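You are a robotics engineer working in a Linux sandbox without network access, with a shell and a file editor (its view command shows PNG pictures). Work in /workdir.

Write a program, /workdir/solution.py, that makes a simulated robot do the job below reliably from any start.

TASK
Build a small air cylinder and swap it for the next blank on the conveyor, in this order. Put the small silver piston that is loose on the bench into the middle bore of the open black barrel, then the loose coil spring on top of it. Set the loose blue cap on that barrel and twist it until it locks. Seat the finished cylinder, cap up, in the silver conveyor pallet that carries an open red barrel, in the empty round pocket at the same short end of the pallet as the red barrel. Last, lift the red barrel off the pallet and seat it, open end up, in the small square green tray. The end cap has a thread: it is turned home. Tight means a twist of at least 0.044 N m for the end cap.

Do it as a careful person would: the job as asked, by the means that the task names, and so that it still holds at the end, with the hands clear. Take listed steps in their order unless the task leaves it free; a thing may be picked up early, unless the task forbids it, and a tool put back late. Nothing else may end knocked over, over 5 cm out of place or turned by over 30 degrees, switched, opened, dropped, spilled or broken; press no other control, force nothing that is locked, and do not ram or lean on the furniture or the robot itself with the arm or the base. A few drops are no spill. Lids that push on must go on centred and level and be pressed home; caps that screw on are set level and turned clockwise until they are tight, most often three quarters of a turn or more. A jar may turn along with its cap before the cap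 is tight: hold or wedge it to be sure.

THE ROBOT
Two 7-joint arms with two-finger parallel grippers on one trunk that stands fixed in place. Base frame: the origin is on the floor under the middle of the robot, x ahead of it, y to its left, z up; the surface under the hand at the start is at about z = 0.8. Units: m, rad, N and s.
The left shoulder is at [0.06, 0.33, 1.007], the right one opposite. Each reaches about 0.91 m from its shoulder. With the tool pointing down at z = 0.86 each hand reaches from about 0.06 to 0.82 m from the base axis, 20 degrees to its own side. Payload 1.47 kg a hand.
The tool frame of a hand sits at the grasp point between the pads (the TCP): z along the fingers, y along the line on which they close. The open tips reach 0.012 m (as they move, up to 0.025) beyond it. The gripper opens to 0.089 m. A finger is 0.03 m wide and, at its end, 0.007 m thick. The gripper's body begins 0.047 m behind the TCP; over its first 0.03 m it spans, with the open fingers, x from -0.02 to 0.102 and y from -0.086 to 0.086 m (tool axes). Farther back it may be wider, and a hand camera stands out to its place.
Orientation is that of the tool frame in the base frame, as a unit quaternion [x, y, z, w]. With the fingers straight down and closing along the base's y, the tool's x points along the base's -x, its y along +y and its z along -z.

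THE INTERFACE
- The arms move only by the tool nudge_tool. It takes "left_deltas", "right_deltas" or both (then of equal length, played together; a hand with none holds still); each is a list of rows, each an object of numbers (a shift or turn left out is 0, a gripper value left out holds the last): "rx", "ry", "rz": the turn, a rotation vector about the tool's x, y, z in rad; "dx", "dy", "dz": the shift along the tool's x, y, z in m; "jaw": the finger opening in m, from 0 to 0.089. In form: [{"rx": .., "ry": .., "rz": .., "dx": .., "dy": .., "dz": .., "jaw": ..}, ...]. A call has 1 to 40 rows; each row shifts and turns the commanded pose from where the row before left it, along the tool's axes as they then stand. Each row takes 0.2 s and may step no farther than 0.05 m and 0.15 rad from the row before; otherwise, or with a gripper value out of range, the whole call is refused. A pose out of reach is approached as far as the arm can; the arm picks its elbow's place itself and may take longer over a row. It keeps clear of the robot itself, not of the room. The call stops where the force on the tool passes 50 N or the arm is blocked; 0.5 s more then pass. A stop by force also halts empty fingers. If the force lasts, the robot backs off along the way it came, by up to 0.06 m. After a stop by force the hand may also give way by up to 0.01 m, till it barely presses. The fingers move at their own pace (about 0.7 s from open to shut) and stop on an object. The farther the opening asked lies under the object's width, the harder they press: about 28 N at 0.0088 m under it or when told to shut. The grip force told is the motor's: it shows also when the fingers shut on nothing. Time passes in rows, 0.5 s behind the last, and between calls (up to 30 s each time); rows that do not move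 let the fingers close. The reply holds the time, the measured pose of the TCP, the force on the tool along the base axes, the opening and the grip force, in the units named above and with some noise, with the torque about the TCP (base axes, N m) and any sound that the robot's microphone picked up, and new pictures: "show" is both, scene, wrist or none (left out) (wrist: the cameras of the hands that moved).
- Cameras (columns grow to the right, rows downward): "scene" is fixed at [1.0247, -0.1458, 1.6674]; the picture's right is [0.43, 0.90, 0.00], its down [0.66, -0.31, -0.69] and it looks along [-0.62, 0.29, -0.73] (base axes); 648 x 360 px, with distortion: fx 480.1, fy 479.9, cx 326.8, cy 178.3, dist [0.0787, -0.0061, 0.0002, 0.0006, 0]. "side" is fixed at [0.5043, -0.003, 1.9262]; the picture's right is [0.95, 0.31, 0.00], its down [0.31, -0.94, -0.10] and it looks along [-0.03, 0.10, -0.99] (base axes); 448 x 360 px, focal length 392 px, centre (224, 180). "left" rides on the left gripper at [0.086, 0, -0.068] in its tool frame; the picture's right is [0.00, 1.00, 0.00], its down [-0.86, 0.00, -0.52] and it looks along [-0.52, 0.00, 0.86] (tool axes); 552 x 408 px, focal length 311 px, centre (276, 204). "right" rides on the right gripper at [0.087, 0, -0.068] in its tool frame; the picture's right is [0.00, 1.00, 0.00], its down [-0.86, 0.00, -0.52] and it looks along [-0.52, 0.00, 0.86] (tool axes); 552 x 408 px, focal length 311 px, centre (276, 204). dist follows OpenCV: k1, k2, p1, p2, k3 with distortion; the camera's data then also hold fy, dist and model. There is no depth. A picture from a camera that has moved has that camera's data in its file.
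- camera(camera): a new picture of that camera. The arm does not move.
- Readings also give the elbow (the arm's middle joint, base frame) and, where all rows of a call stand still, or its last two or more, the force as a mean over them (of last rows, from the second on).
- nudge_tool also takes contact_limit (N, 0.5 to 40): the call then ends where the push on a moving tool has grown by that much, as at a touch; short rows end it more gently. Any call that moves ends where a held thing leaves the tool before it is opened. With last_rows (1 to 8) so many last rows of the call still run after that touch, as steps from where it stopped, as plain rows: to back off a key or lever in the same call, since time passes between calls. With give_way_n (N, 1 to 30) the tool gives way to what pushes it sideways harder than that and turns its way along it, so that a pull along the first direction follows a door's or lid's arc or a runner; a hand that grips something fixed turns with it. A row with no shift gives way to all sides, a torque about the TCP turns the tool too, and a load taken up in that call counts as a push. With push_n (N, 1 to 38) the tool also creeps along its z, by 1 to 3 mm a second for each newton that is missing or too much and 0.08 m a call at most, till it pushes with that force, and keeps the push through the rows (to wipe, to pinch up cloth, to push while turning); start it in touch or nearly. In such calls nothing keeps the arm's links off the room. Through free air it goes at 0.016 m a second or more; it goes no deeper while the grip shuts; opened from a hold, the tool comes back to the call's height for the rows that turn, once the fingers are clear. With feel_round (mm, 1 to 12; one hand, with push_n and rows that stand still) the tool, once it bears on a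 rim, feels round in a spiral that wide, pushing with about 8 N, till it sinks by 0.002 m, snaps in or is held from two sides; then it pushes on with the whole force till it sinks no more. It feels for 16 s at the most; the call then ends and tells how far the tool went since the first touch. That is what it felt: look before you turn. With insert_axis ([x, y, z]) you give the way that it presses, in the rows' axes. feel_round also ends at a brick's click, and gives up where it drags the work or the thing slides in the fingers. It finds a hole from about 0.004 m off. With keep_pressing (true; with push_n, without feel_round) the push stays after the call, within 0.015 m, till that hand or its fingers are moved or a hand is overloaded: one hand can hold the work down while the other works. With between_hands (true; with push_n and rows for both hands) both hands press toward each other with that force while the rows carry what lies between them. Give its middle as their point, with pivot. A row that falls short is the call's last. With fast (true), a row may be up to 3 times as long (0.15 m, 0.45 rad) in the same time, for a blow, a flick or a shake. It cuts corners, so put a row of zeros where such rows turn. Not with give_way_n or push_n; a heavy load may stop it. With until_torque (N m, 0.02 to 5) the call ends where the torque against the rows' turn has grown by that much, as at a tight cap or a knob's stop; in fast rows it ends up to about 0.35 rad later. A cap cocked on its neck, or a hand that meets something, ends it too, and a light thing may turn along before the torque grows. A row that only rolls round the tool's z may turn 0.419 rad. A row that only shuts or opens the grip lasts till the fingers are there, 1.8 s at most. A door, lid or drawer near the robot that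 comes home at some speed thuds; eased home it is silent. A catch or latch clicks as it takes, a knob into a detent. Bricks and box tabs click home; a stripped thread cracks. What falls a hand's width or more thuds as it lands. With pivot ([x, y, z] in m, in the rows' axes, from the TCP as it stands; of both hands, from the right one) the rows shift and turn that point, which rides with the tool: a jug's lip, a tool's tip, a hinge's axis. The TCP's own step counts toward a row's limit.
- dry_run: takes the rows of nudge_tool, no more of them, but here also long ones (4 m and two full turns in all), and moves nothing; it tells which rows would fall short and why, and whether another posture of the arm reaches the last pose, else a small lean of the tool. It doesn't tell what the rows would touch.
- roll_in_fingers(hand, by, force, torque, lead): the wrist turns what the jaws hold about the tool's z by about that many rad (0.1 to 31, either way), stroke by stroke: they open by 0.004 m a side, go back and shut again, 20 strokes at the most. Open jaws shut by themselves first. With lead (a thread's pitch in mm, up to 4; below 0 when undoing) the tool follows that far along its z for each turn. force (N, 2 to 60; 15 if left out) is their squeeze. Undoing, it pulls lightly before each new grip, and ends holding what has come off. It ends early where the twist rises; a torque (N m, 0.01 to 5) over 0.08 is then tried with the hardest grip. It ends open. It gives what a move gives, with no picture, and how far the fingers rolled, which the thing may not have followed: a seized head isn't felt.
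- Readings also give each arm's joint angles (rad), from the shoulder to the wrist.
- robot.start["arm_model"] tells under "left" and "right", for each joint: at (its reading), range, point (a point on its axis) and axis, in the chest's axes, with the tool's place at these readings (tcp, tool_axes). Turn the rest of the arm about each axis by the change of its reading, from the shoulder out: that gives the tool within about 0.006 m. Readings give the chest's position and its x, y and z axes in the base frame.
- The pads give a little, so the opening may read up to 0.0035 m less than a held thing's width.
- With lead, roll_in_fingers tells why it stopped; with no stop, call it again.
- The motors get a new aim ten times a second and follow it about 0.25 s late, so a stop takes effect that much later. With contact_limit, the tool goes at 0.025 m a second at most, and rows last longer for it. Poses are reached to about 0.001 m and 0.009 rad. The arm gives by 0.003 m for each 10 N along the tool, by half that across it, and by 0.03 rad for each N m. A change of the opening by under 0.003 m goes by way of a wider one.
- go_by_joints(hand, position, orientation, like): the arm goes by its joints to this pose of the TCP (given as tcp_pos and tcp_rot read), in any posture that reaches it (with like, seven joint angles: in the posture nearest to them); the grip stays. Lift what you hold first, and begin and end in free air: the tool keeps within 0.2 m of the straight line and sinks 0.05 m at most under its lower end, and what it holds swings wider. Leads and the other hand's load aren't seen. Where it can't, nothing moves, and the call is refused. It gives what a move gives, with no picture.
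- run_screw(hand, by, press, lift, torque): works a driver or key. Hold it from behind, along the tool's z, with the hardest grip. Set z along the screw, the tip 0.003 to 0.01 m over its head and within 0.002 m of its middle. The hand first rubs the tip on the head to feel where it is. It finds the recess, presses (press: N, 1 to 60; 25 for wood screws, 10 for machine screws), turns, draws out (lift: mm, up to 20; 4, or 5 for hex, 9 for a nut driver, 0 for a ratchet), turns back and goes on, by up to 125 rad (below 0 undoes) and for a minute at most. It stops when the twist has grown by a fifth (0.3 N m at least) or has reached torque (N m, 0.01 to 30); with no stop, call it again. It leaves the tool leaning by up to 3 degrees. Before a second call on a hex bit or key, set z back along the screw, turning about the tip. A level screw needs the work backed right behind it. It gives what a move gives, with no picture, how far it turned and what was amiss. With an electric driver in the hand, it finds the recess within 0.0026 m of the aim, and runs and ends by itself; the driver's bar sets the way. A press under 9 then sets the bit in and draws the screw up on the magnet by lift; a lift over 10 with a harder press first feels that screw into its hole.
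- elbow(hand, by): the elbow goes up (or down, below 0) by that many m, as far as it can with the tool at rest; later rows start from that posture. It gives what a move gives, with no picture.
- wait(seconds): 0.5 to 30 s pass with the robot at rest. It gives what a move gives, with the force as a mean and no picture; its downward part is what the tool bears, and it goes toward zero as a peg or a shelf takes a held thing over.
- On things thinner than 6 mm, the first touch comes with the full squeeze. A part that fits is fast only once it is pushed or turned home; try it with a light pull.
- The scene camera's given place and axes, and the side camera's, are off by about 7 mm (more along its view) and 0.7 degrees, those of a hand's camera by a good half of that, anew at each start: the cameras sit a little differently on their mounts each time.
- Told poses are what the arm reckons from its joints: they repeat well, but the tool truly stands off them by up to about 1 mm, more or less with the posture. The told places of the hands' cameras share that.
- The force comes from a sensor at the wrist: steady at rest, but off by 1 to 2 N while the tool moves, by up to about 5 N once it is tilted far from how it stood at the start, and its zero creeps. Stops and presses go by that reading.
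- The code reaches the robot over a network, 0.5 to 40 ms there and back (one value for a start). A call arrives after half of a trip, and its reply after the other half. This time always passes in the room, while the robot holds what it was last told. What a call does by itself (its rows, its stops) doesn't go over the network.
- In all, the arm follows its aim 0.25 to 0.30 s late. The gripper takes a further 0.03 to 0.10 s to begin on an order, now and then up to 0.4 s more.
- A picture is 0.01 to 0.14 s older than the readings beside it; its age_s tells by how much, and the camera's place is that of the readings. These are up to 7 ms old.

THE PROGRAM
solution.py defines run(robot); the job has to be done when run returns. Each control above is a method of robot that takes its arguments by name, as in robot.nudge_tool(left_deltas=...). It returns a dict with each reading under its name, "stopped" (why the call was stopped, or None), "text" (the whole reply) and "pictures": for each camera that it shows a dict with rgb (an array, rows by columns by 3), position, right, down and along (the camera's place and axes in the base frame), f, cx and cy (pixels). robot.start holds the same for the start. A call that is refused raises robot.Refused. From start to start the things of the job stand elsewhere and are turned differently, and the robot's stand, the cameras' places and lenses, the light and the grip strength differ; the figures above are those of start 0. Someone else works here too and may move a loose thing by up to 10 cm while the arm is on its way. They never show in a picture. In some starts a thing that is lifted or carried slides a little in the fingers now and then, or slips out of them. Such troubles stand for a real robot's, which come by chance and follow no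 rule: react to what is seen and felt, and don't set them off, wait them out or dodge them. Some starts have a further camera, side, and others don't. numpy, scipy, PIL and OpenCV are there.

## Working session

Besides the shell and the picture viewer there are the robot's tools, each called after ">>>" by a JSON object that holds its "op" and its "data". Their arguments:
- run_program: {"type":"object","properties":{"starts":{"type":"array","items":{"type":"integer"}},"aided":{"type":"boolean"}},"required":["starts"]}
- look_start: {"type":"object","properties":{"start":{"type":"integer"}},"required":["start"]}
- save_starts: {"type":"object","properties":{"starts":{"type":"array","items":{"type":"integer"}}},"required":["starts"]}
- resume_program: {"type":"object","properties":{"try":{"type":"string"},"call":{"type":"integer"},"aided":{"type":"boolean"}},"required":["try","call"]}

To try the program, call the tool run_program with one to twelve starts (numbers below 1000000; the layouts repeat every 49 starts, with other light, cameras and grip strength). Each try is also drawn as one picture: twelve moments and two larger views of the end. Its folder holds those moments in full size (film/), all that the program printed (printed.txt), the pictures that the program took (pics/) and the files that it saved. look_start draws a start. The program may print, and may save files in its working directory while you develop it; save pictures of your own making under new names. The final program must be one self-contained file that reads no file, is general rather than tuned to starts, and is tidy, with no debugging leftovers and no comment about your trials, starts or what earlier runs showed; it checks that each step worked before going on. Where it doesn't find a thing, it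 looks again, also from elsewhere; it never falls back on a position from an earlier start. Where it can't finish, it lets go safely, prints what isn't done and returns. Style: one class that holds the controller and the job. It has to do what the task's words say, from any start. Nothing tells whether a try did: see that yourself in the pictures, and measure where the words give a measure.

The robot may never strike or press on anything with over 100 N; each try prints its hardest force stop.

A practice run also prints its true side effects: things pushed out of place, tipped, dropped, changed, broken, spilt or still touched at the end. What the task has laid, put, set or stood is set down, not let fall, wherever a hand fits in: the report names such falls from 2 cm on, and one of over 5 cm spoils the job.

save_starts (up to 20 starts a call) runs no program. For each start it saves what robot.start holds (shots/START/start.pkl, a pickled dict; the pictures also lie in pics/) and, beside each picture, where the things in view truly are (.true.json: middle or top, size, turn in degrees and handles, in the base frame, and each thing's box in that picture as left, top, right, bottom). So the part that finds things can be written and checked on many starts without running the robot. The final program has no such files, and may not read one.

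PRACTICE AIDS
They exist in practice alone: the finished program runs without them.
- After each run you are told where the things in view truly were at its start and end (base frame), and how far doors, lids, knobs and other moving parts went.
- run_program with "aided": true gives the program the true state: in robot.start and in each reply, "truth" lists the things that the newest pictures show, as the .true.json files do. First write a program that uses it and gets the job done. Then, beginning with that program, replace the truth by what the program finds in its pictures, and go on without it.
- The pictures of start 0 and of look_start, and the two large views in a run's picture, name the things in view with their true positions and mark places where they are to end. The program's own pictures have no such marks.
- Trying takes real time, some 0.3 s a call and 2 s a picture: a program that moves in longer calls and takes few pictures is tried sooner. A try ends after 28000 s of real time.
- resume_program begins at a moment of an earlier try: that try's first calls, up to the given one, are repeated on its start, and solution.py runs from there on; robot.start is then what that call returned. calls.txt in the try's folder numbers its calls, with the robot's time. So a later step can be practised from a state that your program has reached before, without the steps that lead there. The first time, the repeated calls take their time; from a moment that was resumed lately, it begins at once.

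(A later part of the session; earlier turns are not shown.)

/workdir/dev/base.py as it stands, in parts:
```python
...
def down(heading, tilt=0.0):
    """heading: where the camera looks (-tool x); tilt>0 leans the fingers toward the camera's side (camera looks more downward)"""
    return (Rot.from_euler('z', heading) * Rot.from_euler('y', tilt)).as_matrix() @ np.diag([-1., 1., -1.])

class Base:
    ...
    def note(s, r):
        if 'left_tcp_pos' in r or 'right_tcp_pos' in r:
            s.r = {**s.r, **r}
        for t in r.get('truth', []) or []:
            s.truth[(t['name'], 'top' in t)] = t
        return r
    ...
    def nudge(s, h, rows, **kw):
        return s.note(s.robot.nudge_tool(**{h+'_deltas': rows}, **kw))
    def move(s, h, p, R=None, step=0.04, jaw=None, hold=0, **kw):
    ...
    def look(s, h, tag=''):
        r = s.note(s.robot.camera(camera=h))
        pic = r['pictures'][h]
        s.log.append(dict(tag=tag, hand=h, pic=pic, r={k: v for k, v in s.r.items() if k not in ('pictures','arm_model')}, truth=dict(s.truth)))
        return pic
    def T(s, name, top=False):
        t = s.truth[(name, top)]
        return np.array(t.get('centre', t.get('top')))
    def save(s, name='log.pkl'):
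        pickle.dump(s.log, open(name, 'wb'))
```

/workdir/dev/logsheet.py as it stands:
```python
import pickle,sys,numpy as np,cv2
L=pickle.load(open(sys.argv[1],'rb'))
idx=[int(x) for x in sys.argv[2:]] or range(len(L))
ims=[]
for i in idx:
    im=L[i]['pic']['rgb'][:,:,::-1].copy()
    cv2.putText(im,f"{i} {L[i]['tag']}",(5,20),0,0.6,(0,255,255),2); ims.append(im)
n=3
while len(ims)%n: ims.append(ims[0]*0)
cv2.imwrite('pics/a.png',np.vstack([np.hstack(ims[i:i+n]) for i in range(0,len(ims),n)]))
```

View /workdir/pics/z.png

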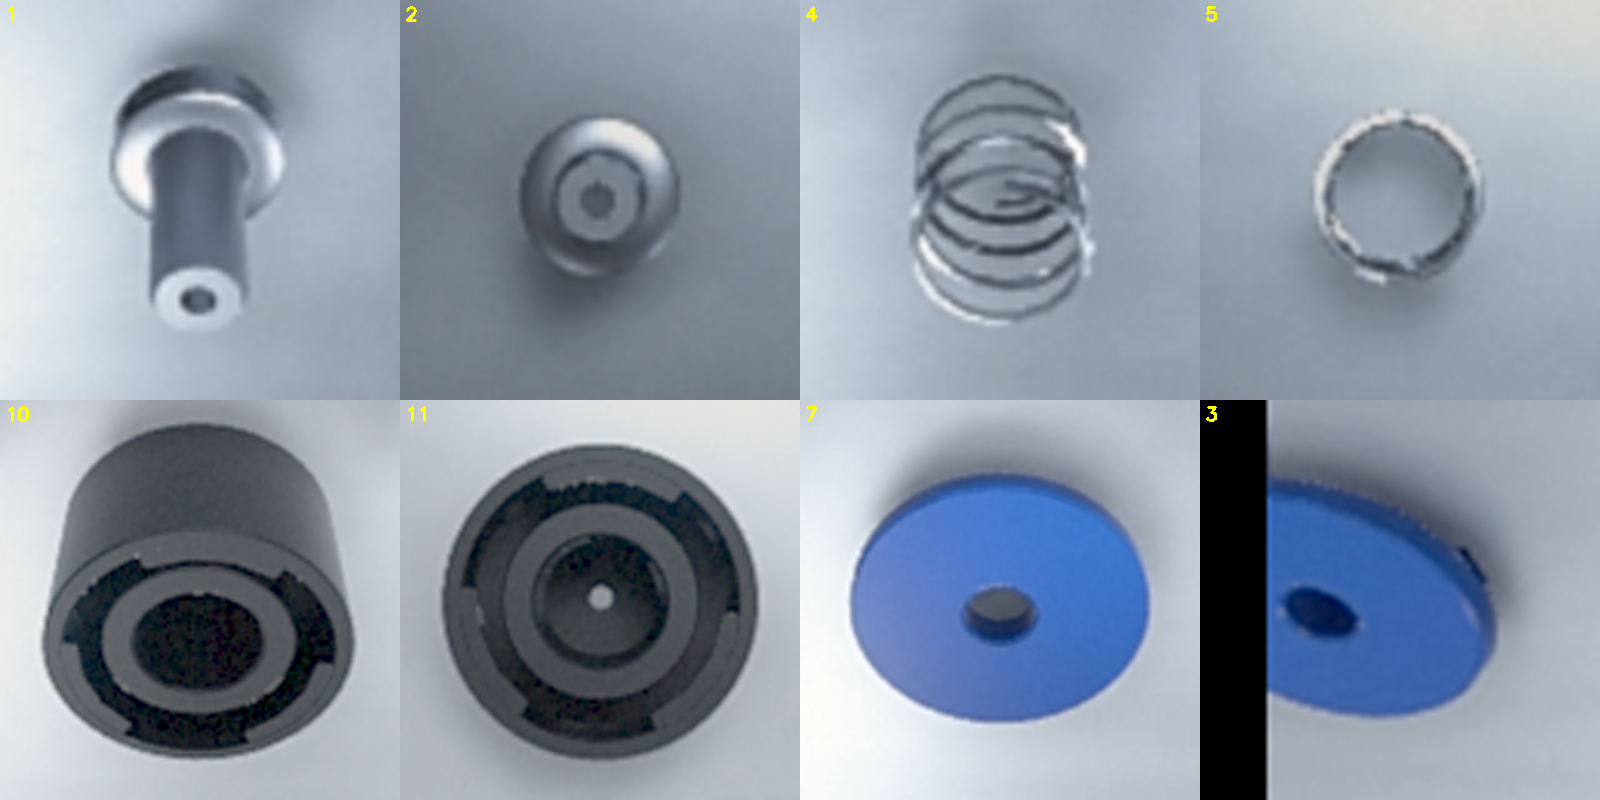

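View /workdir/pics/a.png

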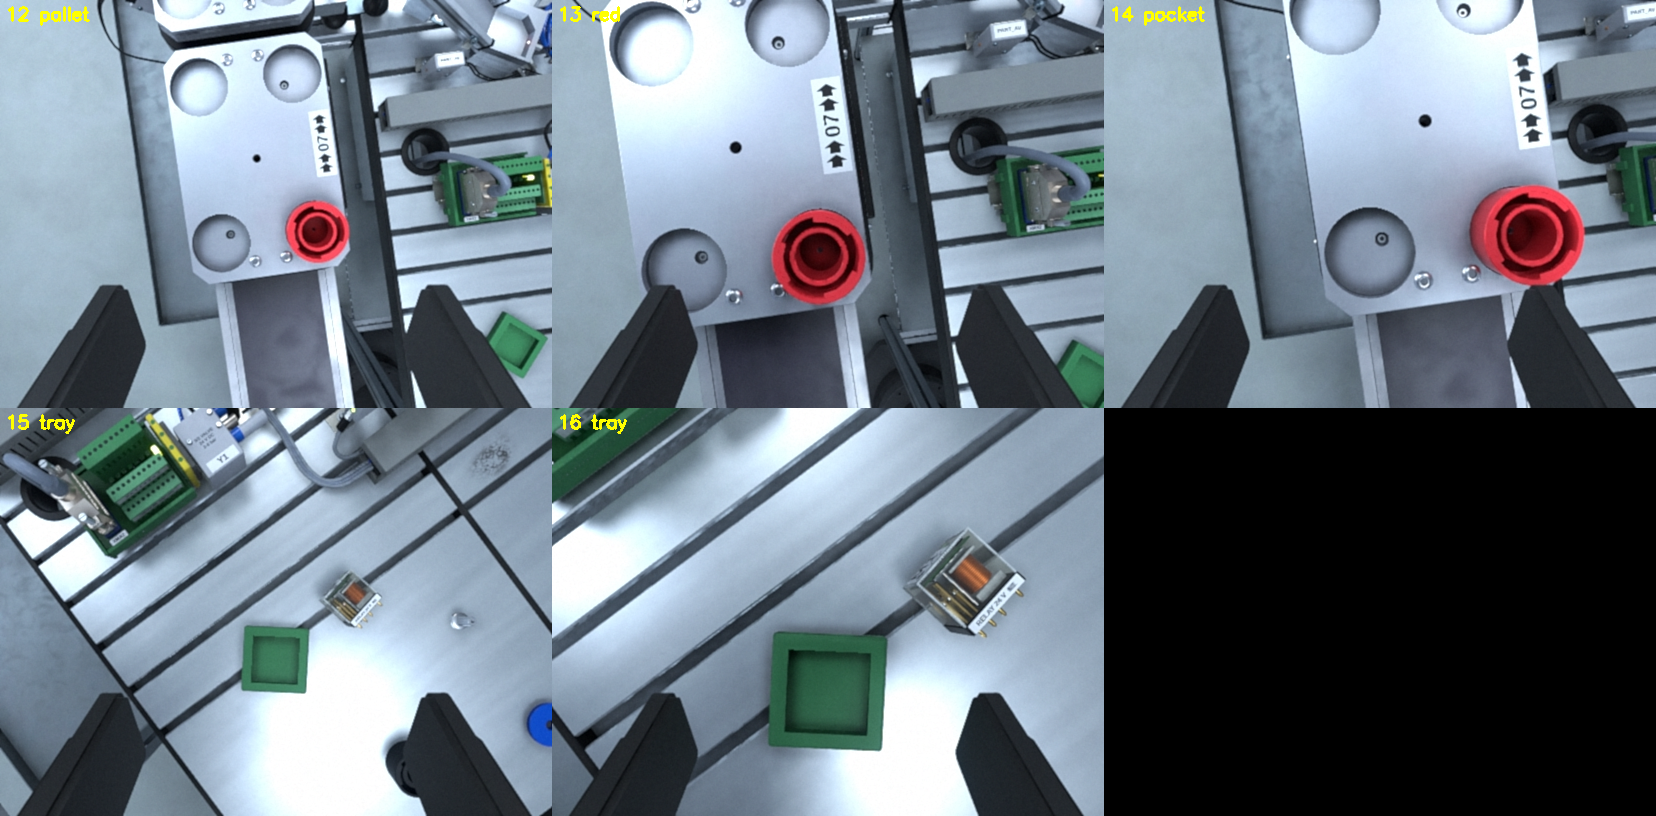

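```bash
cd /workdir; python3 - <<'E'
import pickle,numpy as np
from scipy.spatial.transform import Rotation as Rot
np.set_printoptions(precision=4,suppress=True,linewidth=200)
for s in range(0,49,3):
    d=pickle.load(open(f'shots/{s}/start.pkl','rb'))
    out=[]
    for h in ('left','right'):
        p=d['pictures'][h]; m=d['arm_model'][h]
        R=np.array(m['tool_axes']).T; t=np.array(d[h+'_tcp_pos'])
        C=np.array([p['right'],p['down'],p['along']]).T
        out.append(f"{R.T@(p['position']-t)} {(R.T@C)[:,2]} f={p['f']} {p['cx']} {p['cy']} {p['rgb'].shape[:2]} {p.get('dist')}")
    print(s,*out)
E
cat > dev/e2.py <<'E'
def run(robot):
    b = Base(robot)
    h='right'
    try:
        c = b.T('narrow-bore barrel')
        b.move(h, [c[0], c[1], 0.95], down(0))
        for z in (0.93, 0.865):
            for hd in ((0,-1.57,-3.14,-4.71) if z>0.9 else (-4.71,-3.14,-1.57,0)):
                b.move(h, [c[0], c[1], z], down(hd)); b.look(h, f'barrel')
        for dx,dy in ((0,0.05),(0,-0.05),(-0.04,0),(0.04,0)):
            b.move(h, [c[0]+dx, c[1]+dy, 0.90], down(0)); b.look(h, 'barrel')
        for hd in (0,-1.57,-3.14):
            b.move(h, [c[0], c[1], 0.88], down(hd,0.54)); b.look(h, 'barrel')
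        b.move(h, [c[0], c[1], 0.90], down(-1.5))
        b.move(h, [c[0], c[1], 0.90], down(0))
        def st(tag):
            print(tag, b.r['time_s'], b.r[h+'_tcp_pos'], b.r[h+'_tcp_rot'], b.r[h+'_ft_force'], b.r[h+'_moment'], b.r[h+'_opening'])
        st('arr')
        for i in range(3):
            b.note(robot.wait(seconds=0.5)); st('wait')
        for i in range(3):
            b.nudge(h,[{'dx':0.0}]); st('zero')
        for i in range(6):
            b.nudge(h,[{'dy':0.0003}]); st('dy.3')
        for i in range(4):
            b.nudge(h,[{'dz':0.002}]); st('dz2')
        for i in range(4):
            b.nudge(h,[{'dz':0.002}],contact_limit=2); st('dz2c')
        for i in range(4):
            b.nudge(h,[{'rx':0.002}]); st('rx')
        q = c+[0.07,0.0,0]
        b.move(h, [q[0], q[1], 0.86], down(0))
        for jaw in (0.089,0.06,0.04,0.02,0.008,0.0):
            b.move(h, [q[0], q[1], 0.83], down(0), jaw=jaw, hold=4)
            r=b.nudge(h,[{'dz':0.001}]*25,contact_limit=2); st(f'touch {jaw}'); print(r['stopped'])
            b.note(robot.wait(seconds=0.5)); st('wait')
            b.move(h, [q[0], q[1], 0.84], down(0))
            b.look(h,f'jaw {jaw}')
        print(r['text'])
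    finally:
        b.save()
E
cat dev/base.py dev/e2.py > solution.py
```

```text
0 [ 0.0866 -0.0008 -0.0674] [-0.5173  0.0006  0.8558] f=311.2 276.0 204.0 (408, 552) None [ 0.0869  0.0001 -0.0682] [-0.5174  0.0005  0.8558] f=311.2 276.0 204.0 (408, 552) None
3 [ 0.0865 -0.0008 -0.0678] [-0.5161  0.0003  0.8566] f=311.2 276.0 204.0 (408, 552) None [ 0.0868 -0.0001 -0.068 ] [-0.5162  0.0002  0.8566] f=311.2 276.0 204.0 (408, 552) None
6 [ 0.0869  0.0005 -0.0674] [-0.5167 -0.0004  0.8561] f=311.2 276.0 204.0 (408, 552) None [ 0.0865  0.0001 -0.0681] [-0.5166 -0.001   0.8562] f=311.2 276.0 204.0 (408, 552) None
9 [ 0.087  -0.0004 -0.0675] [-0.5162 -0.0002  0.8564] f=311.2 276.0 204.0 (408, 552) None [ 0.0868  0.0003 -0.0682] [-0.5164 -0.0001  0.8564] f=311.2 276.0 204.0 (408, 552) None
12 [ 0.0874 -0.0004 -0.0675] [-0.518   0.0005  0.8554] f=311.2 276.0 204.0 (408, 552) None [ 0.0866  0.0005 -0.0681] [-0.5179  0.0002  0.8555] f=311.2 276.0 204.0 (408, 552) None
15 [ 0.086   0.0002 -0.0675] [-0.5152  0.0001  0.8571] f=311.2 276.0 204.0 (408, 552) None [ 0.0865 -0.0001 -0.0681] [-0.5151  0.0001  0.8572] f=311.2 276.0 204.0 (408, 552) None
18 [ 0.0862  0.0009 -0.0673] [-0.5167 -0.0005  0.8563] f=311.2 276.0 204.0 (408, 552) None [ 0.0863 -0.     -0.0683] [-0.5166 -0.0005  0.8563] f=311.2 276.0 204.0 (408, 552) None
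21 [ 0.0872 -0.0004 -0.0674] [-0.517   0.0015  0.856 ] f=311.2 276.0 204.0 (408, 552) None [ 0.0864  0.     -0.068 ] [-0.5167  0.0017  0.8562] f=311.2 276.0 204.0 (408, 552) None
24 [ 0.0864 -0.0007 -0.0675] [-0.5174 -0.0002  0.8557] f=311.2 276.0 204.0 (408, 552) None [ 0.0869  0.0001 -0.0678] [-0.5173  0.      0.8559] f=311.2 276.0 204.0 (408, 552) None
27 [ 0.0866 -0.0008 -0.0678] [-0.5171 -0.0002  0.8559] f=311.2 276.0 204.0 (408, 552) None [ 0.0865  0.0001 -0.0684] [-0.5173 -0.0002  0.8558] f=311.2 276.0 204.0 (408, 552) None
30 [ 0.0857 -0.0004 -0.0676] [-0.5161 -0.0015  0.8565] f=311.2 276.0 204.0 (408, 552) None [ 0.0865 -0.0003 -0.068 ] [-0.516  -0.0014  0.8566] f=311.2 276.0 204.0 (408, 552) None
33 [ 0.0865  0.0006 -0.0676] [-0.5168 -0.001   0.8562] f=311.2 276.0 204.0 (408, 552) None [ 0.0861 -0.0004 -0.0681] [-0.5171 -0.0009  0.8559] f=311.2 276.0 204.0 (408, 552) None
36 [ 0.0867 -0.0007 -0.0675] [-0.519   0.0016  0.8548] f=311.2 276.0 204.0 (408, 552) None [ 0.0868  0.0001 -0.0681] [-0.5186  0.0019  0.855 ] f=311.2 276.0 204.0 (408, 552) None
39 [ 0.0862  0.0007 -0.0675] [-0.5165 -0.0001  0.8563] f=311.2 276.0 204.0 (408, 552) None [ 0.0867 -0.0004 -0.0679] [-0.5164 -0.0004  0.8564] f=311.2 276.0 204.0 (408, 552) None
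42 [ 0.0861 -0.0005 -0.0674] [-0.5164  0.0002  0.8564] f=311.2 276.0 204.0 (408, 552) None [ 0.0861 -0.0002 -0.067 ] [-0.5163  0.0001  0.8564] f=311.2 276.0 204.0 (408, 552) None
45 [ 0.0875  0.0004 -0.0676] [-0.5163 -0.0001  0.8564] f=311.2 276.0 204.0 (408, 552) None [ 0.0863  0.0002 -0.0681] [-0.5162 -0.0003  0.8564] f=311.2 276.0 204.0 (408, 552) None
48 [ 0.0866 -0.0005 -0.0675] [-0.519  -0.0008  0.8549] f=311.2 276.0 204.0 (408, 552) None [ 0.0869  0.     -0.0682] [-0.5187 -0.0007  0.8551] f=311.2 276.0 204.0 (408, 552) None
```

>>> {"op": "run_program", "data": {"starts": [0,12], "aided": true}}

```text
start 0: the program ran to its end; ended at 100 s after 88 calls; force stops 0; side effects: none; picture: runs/005_start0/film.png
truly, at the start (base frame, m): small piston middle [0.444, -0.192, 0.811], turned 26.0 degrees; barrel black top [0.367, -0.074, 0.802], turned -153.0 degrees; coil spring middle [0.277, -0.046, 0.808], turned -3.0 degrees; narrow-bore barrel middle [0.367, -0.074, 0.812], turned -116.0 degrees; pallet 07 front left pocket top [0.711, 0.274, 0.965], turned -90.0 degrees; wide-bore barrel middle [0.711, 0.208, 0.977], turned -80.0 degrees; green sample tray top [0.518, -0.033, 0.804], turned 141.0 degrees; end cap middle [0.319, -0.2, 0.804], turned -90.0 degrees; relay module middle [0.489, -0.125, 0.821], turned -78.0 degrees; green sample tray middle [0.518, -0.033, 0.805], turned 141.0 degrees
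truly, at the end (base frame, m): small piston middle [0.444, -0.192, 0.811], turned 26.0 degrees; barrel black top [0.367, -0.074, 0.802], turned -153.0 degrees; coil spring middle [0.277, -0.046, 0.808], turned -3.0 degrees; narrow-bore barrel middle [0.367, -0.074, 0.812], turned -116.0 degrees; pallet 07 front left pocket top [0.711, 0.274, 0.965], turned -90.0 degrees; wide-bore barrel middle [0.711, 0.208, 0.977], turned -80.0 degrees; green sample tray top [0.518, -0.033, 0.804], turned 141.0 degrees; relay module middle [0.489, -0.125, 0.821], turned -78.0 degrees; green sample tray middle [0.518, -0.033, 0.805], turned 141.0 degrees; end cap middle [0.319, -0.2, 0.804], turned -90.0 degrees; left data plug middle [0.714, 0.011, 0.856], turned -90.0 degrees; right data plug front screw middle [0.703, -0.345, 0.864], turned to 0.0 degrees (shut 0.0, open 720.0); left data cable middle [0.76, 0.008, 0.651]; right data plug middle [0.727, -0.345, 0.856], turned -90.0 degrees; right data cable middle [0.765, -0.278, 0.663]
truly, parts that move: left data plug front screw turns from 0 (shut) to 720 (open) degrees: 0 at the start, 0 to 0 on the way, 0 at the end; belt start button slides from 0 (shut) to 3 (open) mm: -0 at the start, -0 to -0 on the way, -0 at the end; right data plug front screw turns from 0 (shut) to 720 (open) degrees: 0 at the start, 0 to 0 on the way, 0 at the end; breaker box door turns from 0 (shut) to 100 (open) degrees: 0 at the start, 0 to 0 on the way, 0 at the end
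.0] [0.06, 0.02, 0.0] 0.0201
right move [ 0.437 -0.074  0.84 ] err mm [-0.1  0.  -0.3] rot [-0.002 -0.002  0.006] F [-0.4, -0.3, -0.3] q [0.127, 0.159, 0.475, 2.269, -0.112, 0.733, -2.468]
right move [ 0.437 -0.074  0.83 ] err mm [-0.5  0.9  0.5] rot [-0.002 -0.002 -0.004] F [0.2, 0.3, -0.1] q [0.133, 0.18, 0.469, 2.276, -0.129, 0.707, -2.445]
touch 0.008 92.4 [0.4371, -0.0734, 0.8251] [0.002, 1.0, -0.001, 0.001] [0.4, 0.2, 0.3] [-0.05, 0.06, 0.0] 0.0081
stopped in row 7 (right hand): the force on the tool changed by as much as was asked; the commanded pose now lies on the row's line, as far along as the tool got
wait 93.4 [0.437, -0.0735, 0.8251] [0.002, 1.0, -0.001, 0.001] [0.3, 0.2, 0.1] [-0.03, 0.04, 0.0] 0.0081
right move [ 0.437 -0.074  0.84 ] err mm [-0.1 -0.3  0. ] rot [ 0.002  0.008 -0.004] F [0.2, 0.1, 0.2] q [0.122, 0.161, 0.476, 2.265, -0.101, 0.74, -2.47]
right move [ 0.437 -0.074  0.83 ] err mm [-0.2  0.6 -0.1] rot [-0.002 -0.002  0.006] F [0.3, -0.3, -0.1] q [0.131, 0.182, 0.471, 2.274, -0.129, 0.709, -2.454]
touch 0.0 97.9 [0.4373, -0.0739, 0.8242] [-0.003, 1.0, -0.001, 0.001] [0.3, 0.0, 0.0] [0.0, 0.04, 0.0] 0.0
stopped in row 8 (right hand): the force on the tool changed by as much as was asked; the commanded pose now lies on the row's line, as far along as the tool got
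wait 98.9 [0.4373, -0.0739, 0.8242] [-0.003, 1.0, -0.001, 0.001] [0.0, 0.2, -0.2] [-0.01, 0.0, 0.0] 0.0
right move [ 0.437 -0.074  0.84 ] err mm [-0.4 -0.8 -0.1] rot [-0.002  0.    -0.004] F [0.4, -0.2, 0.1] q [0.124, 0.155, 0.476, 2.271, -0.108, 0.737, -2.461]
time_s: 97.9
left_tcp_pos: [0.3638, 0.1448, 1.2007]
left_tcp_rot: [0.0, 1.0, 0.0, 0.0]
left_ft_force: [0.2, 0.3, 0.3]
left_moment: [-0.04, 0.02, 0.0]
left_opening: 0.0888
left_grasp_force: 0.0
left_joint angles: [1.222, -0.368, -0.483, 1.672, -0.171, 1.794, -2.414]
left_elbow: [0.062, 0.396, 1.2971]
right_tcp_pos: [0.4373, -0.0739, 0.8242]
right_tcp_rot: [-0.003, 1.0, -0.001, 0.001]
right_ft_force: [0.3, 0.0, 0.0]
right_moment: [0.0, 0.04, 0.0]
right_opening: 0.0
right_grasp_force: 22.7
right_joint angles: [0.131, 0.195, 0.468, 2.278, -0.14, 0.693, -2.447]
right_elbow: [0.159, -0.293, 1.2848]
right joints allow a turn about the tool's z of: [5.585, -1.222]
chest position: [0.0003, -0.0, 1.007]
chest axes: [[1.0, 0.0, 0.0], [0.0, 1.0, 0.0], [0.0, 0.0, 1.0]]
stopped in row 8 (right hand): the force on the tool changed by as much as was asked; the commanded pose now lies on the row's line, as far along as the tool got

start 12: the program ran to its end; ended at 97 s after 88 calls; force stops 0; side effects: none; picture: runs/005_start12/film.png
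truly, at the start (base frame, m): small piston middle [0.449, -0.1, 0.811], turned -112.0 degrees; barrel black top [0.319, -0.016, 0.802], turned 48.0 degrees; coil spring middle [0.435, -0.248, 0.808], turned -130.0 degrees; narrow-bore barrel middle [0.319, -0.016, 0.812], turned 85.0 degrees; pallet 07 front left pocket top [0.711, 0.274, 0.965], turned -90.0 degrees; wide-bore barrel middle [0.711, 0.208, 0.977], turned -80.0 degrees; green sample tray top [0.583, 0.039, 0.804], turned -29.0 degrees
truly, at the end (base frame, m): small piston middle [0.449, -0.1, 0.811], turned -112.0 degrees; barrel black top [0.319, -0.016, 0.802], turned 48.0 degrees; coil spring middle [0.435, -0.248, 0.808], turned -130.0 degrees; narrow-bore barrel middle [0.319, -0.016, 0.812], turned 85.0 degrees; pallet 07 front left pocket top [0.711, 0.274, 0.965], turned -90.0 degrees; wide-bore barrel middle [0.711, 0.208, 0.977], turned -80.0 degrees; green sample tray top [0.583, 0.039, 0.804], turned -29.0 degrees; relay module middle [0.522, -0.125, 0.821], turned -78.0 degrees; end cap middle [0.352, -0.2, 0.804], turned -90.0 degrees; green sample tray middle [0.583, 0.039, 0.805], turned -29.0 degrees; left data plug front screw middle [0.69, 0.011, 0.864], turned to 0.0 degrees (shut 0.0, open 720.0); left data plug middle [0.714, 0.011, 0.856], turned -90.0 degrees; left data plug back screw middle [0.738, 0.011, 0.864], turned to 0.0 degrees (shut 0.0, open 720.0); left data cable middle [0.76, 0.008, 0.651]
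truly, parts that move: breaker box door turns from 0 (shut) to 100 (open) degrees: 0 at the start, 0 to 0 on the way, 0 at the end; left data plug front screw turns from 0 (shut) to 720 (open) degrees: 0 at the start, 0 to 0 on the way, 0 at the end; left data plug back screw turns from 0 (shut) to 720 (open) degrees: 0 at the start, 0 to 0 on the way, 0 at the end; circuit breaker turns from 0 (shut) to 50 (open) degrees: 50 at the start, 50 to 50 on the way, 50 at the end
0.2] [-0.03, 0.0, 0.01] 0.0199
right move [ 0.389 -0.016  0.84 ] err mm [-0.2 -0.3 -0.2] rot [ 0.     0.    -0.004] F [-0.2, 0.1, -0.4] q [0.023, 0.187, 0.747, 2.271, -0.187, 0.742, -2.239]
right move [ 0.389 -0.016  0.83 ] err mm [ 0.3 -0.5  0.7] rot [ 0.002 -0.002  0.006] F [0.0, 0.1, 0.0] q [0.031, 0.211, 0.735, 2.276, -0.216, 0.717, -2.227]
touch 0.008 89.8 [0.3891, -0.0164, 0.8248] [-0.003, 1.0, 0.0, 0.0] [-0.1, 0.0, 0.3] [-0.02, -0.01, 0.01] 0.008
stopped in row 8 (right hand): the force on the tool changed by as much as was asked; the commanded pose now lies on the row's line, as far along as the tool got
wait 90.9 [0.3891, -0.0164, 0.8248] [-0.003, 1.0, 0.001, 0.0] [0.0, -0.1, 0.2] [0.0, 0.02, 0.01] 0.008
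right move [ 0.389 -0.016  0.84 ] err mm [ 0.3 -0.6  0.3] rot [-0.002  0.    -0.004] F [-0.1, -0.3, 0.1] q [0.024, 0.188, 0.745, 2.267, -0.192, 0.745, -2.236]
right move [ 0.389 -0.016  0.83 ] err mm [-0.5  0.6 -0.1] rot [-0.004  0.    -0.002] F [-0.1, -0.1, 0.0] q [0.038, 0.216, 0.733, 2.272, -0.223, 0.723, -2.21]
touch 0.0 95.3 [0.3885, -0.0151, 0.8243] [0.001, 1.0, -0.002, 0.0] [0.1, 0.0, 0.3] [0.0, -0.01, 0.0] 0.0
stopped in row 8 (right hand): the force on the tool changed by as much as was asked; the commanded pose now lies on the row's line, as far along as the tool got
wait 96.3 [0.3885, -0.0151, 0.8243] [0.001, 1.0, -0.002, 0.0] [0.0, 0.0, 0.3] [0.0, 0.0, 0.0] 0.0
right move [ 0.389 -0.016  0.84 ] err mm [ 0.3 -0.3  0.2] rot [-0.004 -0.002 -0.002] F [0.0, 0.1, 0.0] q [0.024, 0.188, 0.745, 2.267, -0.194, 0.745, -2.236]
time_s: 95.3
left_tcp_pos: [0.3509, 0.1732, 1.2059]
left_tcp_rot: [0.001, 1.0, 0.0, 0.0]
left_ft_force: [-0.3, -0.1, -0.2]
left_moment: [0.02, -0.04, 0.0]
left_opening: 0.0887
left_grasp_force: 0.1
left_joint angles: [1.021, -0.421, -0.353, 1.719, -0.147, 1.817, -2.482]
left_elbow: [0.036, 0.4031, 1.295]
right_tcp_pos: [0.3885, -0.0151, 0.8243]
right_tcp_rot: [0.001, 1.0, -0.002, 0.0]
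right_ft_force: [0.1, 0.0, 0.3]
right_moment: [0.0, -0.01, 0.0]
right_opening: 0.0
right_grasp_force: 22.4
right_joint angles: [0.044, 0.232, 0.726, 2.274, -0.241, 0.709, -2.197]
right_elbow: [0.1638, -0.2909, 1.283]
right joints allow a turn about the tool's z of: [5.411, -1.396]
chest position: [-0.0001, -0.0001, 1.007]
chest axes: [[1.0, 0.0, 0.0], [0.0, 1.0, 0.0], [0.0, 0.0, 1.0]]
stopped in row 8 (right hand): the force on the tool changed by as much as was asked; the commanded pose now lies on the row's line, as far along as the tool got
```

```bash
cd /workdir; grep -E "^(arr|wait|zero|dy|dz|rx|touch)" runs/005_start0/printed.txt | cut -c1-130;  grep -E "^(touch)" runs/005_start12/printed.txt | cut -c1-130; head -18 runs/005_start0/printed.txt | cut -d' ' -f6- | cut -c1-170
```

```text
arr 41.8 [0.3669, -0.0741, 0.9] [-0.003, 1.0, -0.001, 0.0] [0.3, 0.2, -0.3] [-0.02, 0.04, -0.01] 0.0888
wait 42.8 [0.3668, -0.0741, 0.9001] [-0.001, 1.0, -0.001, 0.0] [-0.1, -0.1, -0.1] [0.01, -0.01, 0.0] 0.0888
wait 43.8 [0.3668, -0.0741, 0.9001] [-0.001, 1.0, -0.001, 0.0] [-0.2, 0.2, 0.0] [-0.03, -0.02, -0.01] 0.0888
wait 44.9 [0.3668, -0.0741, 0.9001] [-0.001, 1.0, -0.001, 0.0] [0.0, 0.2, -0.2] [-0.03, 0.0, -0.01] 0.0888
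zero 45.7 [0.3668, -0.0741, 0.9001] [-0.001, 1.0, -0.001, 0.0] [-0.1, 0.1, -0.2] [-0.01, -0.01, -0.01] 0.0888
zero 46.4 [0.3668, -0.0741, 0.9] [-0.001, 1.0, -0.001, 0.0] [-0.2, 0.2, -0.1] [-0.03, -0.03, -0.01] 0.0888
zero 47.2 [0.3668, -0.0741, 0.9001] [-0.001, 1.0, -0.001, 0.0] [0.0, 0.2, -0.1] [-0.03, 0.01, -0.01] 0.0888
dy.3 48.0 [0.3668, -0.0741, 0.9001] [-0.001, 1.0, -0.001, 0.0] [0.1, 0.3, -0.3] [-0.05, 0.03, 0.0] 0.0888
dy.3 48.8 [0.367, -0.0729, 0.9002] [-0.001, 1.0, -0.001, 0.0] [0.3, 0.2, -0.1] [-0.02, 0.05, 0.0] 0.0888
dy.3 49.6 [0.3669, -0.073, 0.9001] [-0.001, 1.0, -0.001, 0.0] [0.1, 0.0, -0.1] [0.0, 0.02, 0.0] 0.0888
dy.3 50.3 [0.3669, -0.073, 0.9001] [-0.001, 1.0, -0.001, 0.0] [0.3, 0.1, 0.0] [-0.01, 0.04, 0.0] 0.0888
dy.3 51.1 [0.3661, -0.0725, 0.8999] [-0.001, 1.0, -0.001, 0.0] [0.4, 0.2, -0.3] [-0.02, 0.06, 0.0] 0.0888
dy.3 51.9 [0.3665, -0.0717, 0.9002] [-0.001, 1.0, -0.001, 0.0] [0.2, 0.0, -0.1] [0.01, 0.04, 0.0] 0.0888
dz2 52.7 [0.3665, -0.0717, 0.8979] [-0.001, 1.0, -0.001, 0.0] [0.3, 0.2, 0.0] [-0.03, 0.05, 0.0] 0.0888
dz2 53.5 [0.3664, -0.0718, 0.8958] [-0.001, 1.0, -0.001, 0.0] [0.3, -0.1, -0.2] [0.02, 0.05, 0.0] 0.0888
dz2 54.2 [0.3662, -0.0717, 0.894] [-0.001, 1.0, -0.001, -0.001] [0.3, 0.2, 0.0] [-0.02, 0.05, 0.01] 0.0888
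dz2 55.0 [0.3666, -0.072, 0.8917] [-0.001, 1.0, -0.001, -0.001] [0.1, -0.1, 0.3] [0.02, 0.03, 0.0] 0.0888
dz2c 55.8 [0.3665, -0.0719, 0.8905] [-0.001, 1.0, -0.001, 0.0] [0.3, -0.2, -0.3] [0.04, 0.05, 0.0] 0.0888
dz2c 56.6 [0.3663, -0.0717, 0.8885] [-0.001, 1.0, -0.001, 0.0] [0.4, 0.0, -0.2] [0.0, 0.07, 0.0] 0.0888
dz2c 57.4 [0.3662, -0.0719, 0.8864] [-0.001, 1.0, -0.001, 0.0] [0.1, 0.0, -0.1] [0.0, 0.02, 0.0] 0.0888
dz2c 58.1 [0.3664, -0.0718, 0.8844] [-0.001, 1.0, -0.001, 0.0] [0.0, 0.1, -0.2] [-0.01, 0.0, 0.0] 0.0888
rx 58.9 [0.3665, -0.0718, 0.8845] [-0.001, 1.0, -0.001, 0.0] [0.1, 0.0, -0.1] [-0.01, 0.02, 0.0] 0.0888
rx 59.7 [0.3665, -0.0718, 0.8845] [-0.001, 1.0, -0.001, 0.0] [0.2, -0.3, -0.1] [0.04, 0.04, 0.0] 0.0888
rx 60.5 [0.3665, -0.0718, 0.8845] [-0.001, 1.0, -0.001, 0.0] [0.4, -0.3, -0.3] [0.04, 0.06, 0.0] 0.0888
rx 61.3 [0.3665, -0.0718, 0.8845] [-0.001, 1.0, -0.004, -0.002] [0.0, 0.2, -0.1] [-0.03, 0.0, -0.01] 0.0888
touch 0.089 69.8 [0.4379, -0.0745, 0.8121] [-0.003, 1.0, 0.0, 0.002] [0.0, 0.0, 1.1] [-0.05, 0.07, 0.01] 0.0888
wait 70.8 [0.4379, -0.0745, 0.8121] [-0.003, 1.0, 0.0, 0.002] [0.0, 0.3, 1.2] [-0.08, 0.05, -0.02] 0.0888
touch 0.06 75.9 [0.4378, -0.0743, 0.8211] [-0.003, 1.0, 0.0, 0.002] [0.4, 0.1, 0.0] [-0.03, 0.07, -0.01] 0.06
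wait 77.0 [0.4379, -0.0741, 0.8211] [-0.003, 1.0, 0.0, 0.002] [0.3, 0.1, 0.1] [-0.01, 0.04, 0.0] 0.06
touch 0.04 81.5 [0.4377, -0.0729, 0.8241] [0.002, 1.0, 0.0, 0.002] [0.5, 0.5, 0.1] [-0.07, 0.05, 0.0] 0.0399
wait 82.6 [0.4376, -0.073, 0.8241] [0.002, 1.0, 0.0, 0.002] [0.5, 0.4, -0.1] [-0.05, 0.08, 0.0] 0.0399
touch 0.02 86.9 [0.4377, -0.0738, 0.8254] [0.002, 1.0, 0.002, -0.002] [0.4, -0.1, 0.1] [0.01, 0.06, 0.0] 0.0201
wait 88.0 [0.4378, -0.0737, 0.8254] [0.002, 1.0, 0.002, -0.002] [0.0, -0.5, 0.0] [0.06, 0.02, 0.0] 0.0201
touch 0.008 92.4 [0.4371, -0.0734, 0.8251] [0.002, 1.0, -0.001, 0.001] [0.4, 0.2, 0.3] [-0.05, 0.06, 0.0] 0.0081
wait 93.4 [0.437, -0.0735, 0.8251] [0.002, 1.0, -0.001, 0.001] [0.3, 0.2, 0.1] [-0.03, 0.04, 0.0] 0.0081
touch 0.0 97.9 [0.4373, -0.0739, 0.8242] [-0.003, 1.0, -0.001, 0.001] [0.3, 0.0, 0.0] [0.0, 0.04, 0.0] 0.0
wait 98.9 [0.4373, -0.0739, 0.8242] [-0.003, 1.0, -0.001, 0.001] [0.0, 0.2, -0.2] [-0.01, 0.0, 0.0] 0.0
touch 0.089 67.0 [0.3885, -0.016, 0.8121] [0.003, 1.0, -0.001, 0.001] [0.0, 0.0, 0.4] [-0.01, 0.01, 0.0] 0.0887
touch 0.06 73.1 [0.3887, -0.0162, 0.8211] [-0.002, 1.0, 0.002, -0.002] [-0.1, 0.1, 0.3] [-0.03, -0.02, 0.0] 0.06
touch 0.04 78.6 [0.3891, -0.0157, 0.8241] [-0.002, 1.0, -0.003, 0.002] [0.1, 0.0, 0.5] [-0.01, 0.01, 0.0] 0.0401
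touch 0.02 84.2 [0.3894, -0.0157, 0.8252] [-0.002, 1.0, 0.0, -0.002] [0.1, 0.2, 0.5] [-0.02, 0.02, 0.01] 0.0199
touch 0.008 89.8 [0.3891, -0.0164, 0.8248] [-0.003, 1.0, 0.0, 0.0] [-0.1, 0.0, 0.3] [-0.02, -0.01, 0.01] 0.008
touch 0.0 95.3 [0.3885, -0.0151, 0.8243] [0.001, 1.0, -0.002, 0.0] [0.1, 0.0, 0.3] [0.0, -0.01, 0.0] 0.0
 0.95 ] err mm [-0.1 -0.2  0. ] rot [-0.006  0.002  0.   ] F [-0.1, -0.1, 0.0] q [1.216, -0.239, -0.49, 2.313, -0.133, 1.049, -2.337]
 0.93 ] err mm [0.3 0.4 0. ] rot [ 0.008 -0.006  0.   ] F [-0.2, -0.1, 0.5] q [1.213, -0.22, -0.496, 2.36, -0.124, 0.972, -2.346]
 0.93 ] err mm [ 0.2  0.1 -0.1] rot [-0.      0.0028 -0.0008] F [-0.2, -0.2, 0.1] q [1.075, -0.199, -0.365, 2.351, -0.084, 0.981, -0.806]
 0.93 ] err mm [ 0.   0.1 -0.2] rot [ 0.002   0.002  -0.0016] F [0.1, 0.1, 0.3] q [0.885, -0.192, -0.183, 2.354, -0.038, 0.976, 0.726]
 0.93 ] err mm [ 0.3  0.  -0.1] rot [ 0.0028  0.     -0.001 ] F [-0.3, 0.2, -0.2] q [0.77, -0.188, -0.072, 2.354, -0.016, 0.976, 2.278]
 0.865] err mm [-0.5  0.   0.8] rot [-0.0042  0.0014  0.0004] F [-0.1, -0.2, -0.3] q [0.759, -0.079, -0.063, 2.445, -0.01, 0.778, 2.272]
 0.865] err mm [-0.4  0.3 -0.9] rot [-0.004  -0.004   0.0044] F [-0.2, 0.2, -0.2] q [0.792, -0.077, -0.094, 2.45, -0.017, 0.77, 0.703]
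 0.865] err mm [-0.7  0.1  0.3] rot [-0.      0.0028 -0.0022] F [-0.2, 0.0, -0.3] q [0.827, -0.08, -0.131, 2.449, -0.014, 0.773, -0.862]
 0.865] err mm [ 0.5 -0.3  0.3] rot [-0.002  0.002  0.   ] F [-0.1, -0.1, -0.6] q [0.864, -0.079, -0.169, 2.445, -0.017, 0.775, -2.435]
 0.9  ] err mm [-0.2 -0.   0.4] rot [0.004 0.    0.004] F [0.0, -0.1, 0.1] q [0.901, -0.038, -0.117, 2.288, -0.002, 0.888, -2.361]
 0.9  ] err mm [-0.7 -0.2 -0.5] rot [ 0.006  0.    -0.004] F [0.1, 0.3, 0.3] q [0.798, -0.255, -0.204, 2.508, -0.059, 0.88, -2.501]
 0.9  ] err mm [-0.1  1.1  0.2] rot [-0.006 -0.006  0.002] F [0.0, 0.1, -0.3] q [0.866, -0.243, -0.093, 2.498, -0.04, 0.888, -2.344]
 0.9  ] err mm [-0.3 -0.3 -0.2] rot [-0.002  0.004 -0.004] F [0.2, -0.1, 0.0] q [0.808, -0.04, -0.173, 2.29, -0.009, 0.895, -2.496]
 0.88 ] err mm [ 0.9 -0.6 -0.6] rot [0.0069 0.0029 0.0023] F [0.2, 0.2, 0.2] q [0.716, 0.244, -0.192, 2.0, 0.314, 1.395, -2.761]
 0.88 ] err mm [-0.4 -0.7  0.8] rot [-0.002  -0.0047 -0.005 ] F [-0.7, -0.3, -0.7] q [0.764, -0.237, -0.216, 2.656, 0.812, 0.567, -1.686]
 0.88 ] err mm [ 0.4  0.4 -1.1] rot [ 0.0009 -0.0004  0.0028] F [-0.4, -0.3, -0.8] q [-0.29, -0.637, 1.269, 2.751, 0.513, 0.318, 0.541]
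 0.9  ] err mm [ 0.2 -0.4  0.3] rot [-0.0028 -0.0001 -0.0015] F [0.2, 0.0, 0.1] q [0.079, -0.175, 0.606, 2.4, 0.124, 0.892, -1.044]
 0.9  ] err mm [-0.1 -0.1  0. ] rot [-0.002  0.     0.006] F [0.3, 0.2, -0.3] q [0.243, -0.159, 0.445, 2.402, 0.087, 0.887, -2.519]
```

```bash
cd /workdir; python3 - <<'E'
import pickle,numpy as np
from scipy.spatial.transform import Rotation as Rot
np.set_printoptions(precision=4,suppress=True,linewidth=200)
for f in ('runs/005_start0/log.pkl','runs/005_start12/log.pkl'):
  L=pickle.load(open(f,'rb'))
  for e in L[:17:2]:
    h=e['hand'];p=e['pic'];r=e['r']
    R=Rot.from_quat(r[h+'_tcp_rot']).as_matrix(); t=np.array(r[h+'_tcp_pos'])
    C=np.array([p['right'],p['down'],p['along']]).T
    print(R.T@(p['position']-t), (R.T@C)[:,2], (R.T@C)[:,0], C.T@(t-p['position']),p['age_s'])
E
python3 dev/logsheet.py runs/005_start12/log.pkl 0 4 5 12 17 18 19 20
```

```text
[ 0.087   0.0003 -0.0685] [-0.5163 -0.0002  0.8563] [0.0002 1.     0.0004] [-0.0003  0.0391  0.1036] 0.044
[ 0.086  -0.0004 -0.0686] [-0.5166 -0.001   0.8562] [-0.001   1.      0.0006] [0.0006 0.0382 0.1031] 0.023
[ 0.0867  0.0001 -0.0676] [-0.5173  0.0006  0.8558] [ 0.0006  1.     -0.0004] [-0.0002  0.0392  0.1027] 0.045
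[ 0.0867 -0.0002 -0.0682] [-0.5163  0.0007  0.8564] [-0.0013  1.     -0.0014] [0.0002 0.039  0.1032] 0.024
[ 0.0868 -0.0001 -0.0679] [-0.5171  0.0005  0.8558] [-0.0004  1.     -0.0008] [0.0001 0.0392 0.103 ] 0.012
[ 0.0869  0.0002 -0.0682] [-0.5161 -0.0002  0.8566] [0.0005 1.     0.0006] [-0.0002  0.0392  0.1033] 0.035
[ 0.0869  0.0003 -0.068 ] [-0.5175  0.0003  0.8557] [-0.0008  1.     -0.0009] [-0.0003  0.0392  0.1031] 0.032
[ 0.0865 -0.0002 -0.0683] [-0.5164 -0.0002  0.8564] [0.     1.     0.0002] [0.0002 0.0388 0.1032] 0.027
[ 0.0869  0.0005 -0.0685] [-0.5182  0.0008  0.8553] [ 0.0008  1.     -0.0005] [-0.0006  0.0388  0.1036] 0.017
[ 0.0867  0.0003 -0.0684] [-0.5173  0.0003  0.8558] [0.002  1.     0.0009] [-0.0004  0.0388  0.1033] 0.024
[ 0.0867 -0.0003 -0.068 ] [-0.5164  0.0026  0.8563] [ 0.002   1.     -0.0018] [0.     0.0391 0.103 ] 0.016
[ 0.0864  0.0002 -0.0686] [-0.5156  0.0013  0.8568] [0.0032 1.0001 0.0005] [-0.0005  0.0387  0.1033] 0.029
[ 0.0869  0.     -0.0681] [-0.5179  0.0023  0.8554] [ 0.0023  1.     -0.0014] [-0.0003  0.0391  0.1032] 0.045
[ 0.0867  0.0004 -0.0682] [-0.5176  0.0001  0.8556] [0.0022 1.     0.0011] [-0.0005  0.0389  0.1033] 0.048
[ 0.0866  0.0001 -0.0681] [-0.5181  0.0016  0.8553] [ 0.0029  1.0001 -0.0002] [-0.0004  0.0388  0.1031] 0.024
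[ 0.0866  0.0001 -0.068 ] [-0.5173 -0.0005  0.8558] [0.0025 1.     0.0021] [-0.0001  0.039   0.103 ] 0.028
[ 0.0868 -0.0003 -0.0681] [-0.5171  0.0016  0.856 ] [ 0.0028  1.     -0.0002] [0.0001 0.0391 0.1032] 0.044
[ 0.0862  0.0005 -0.0684] [-0.5195  0.0014  0.8545] [0.0037 1.     0.0006] [-0.0008  0.0381  0.1032] 0.035
```

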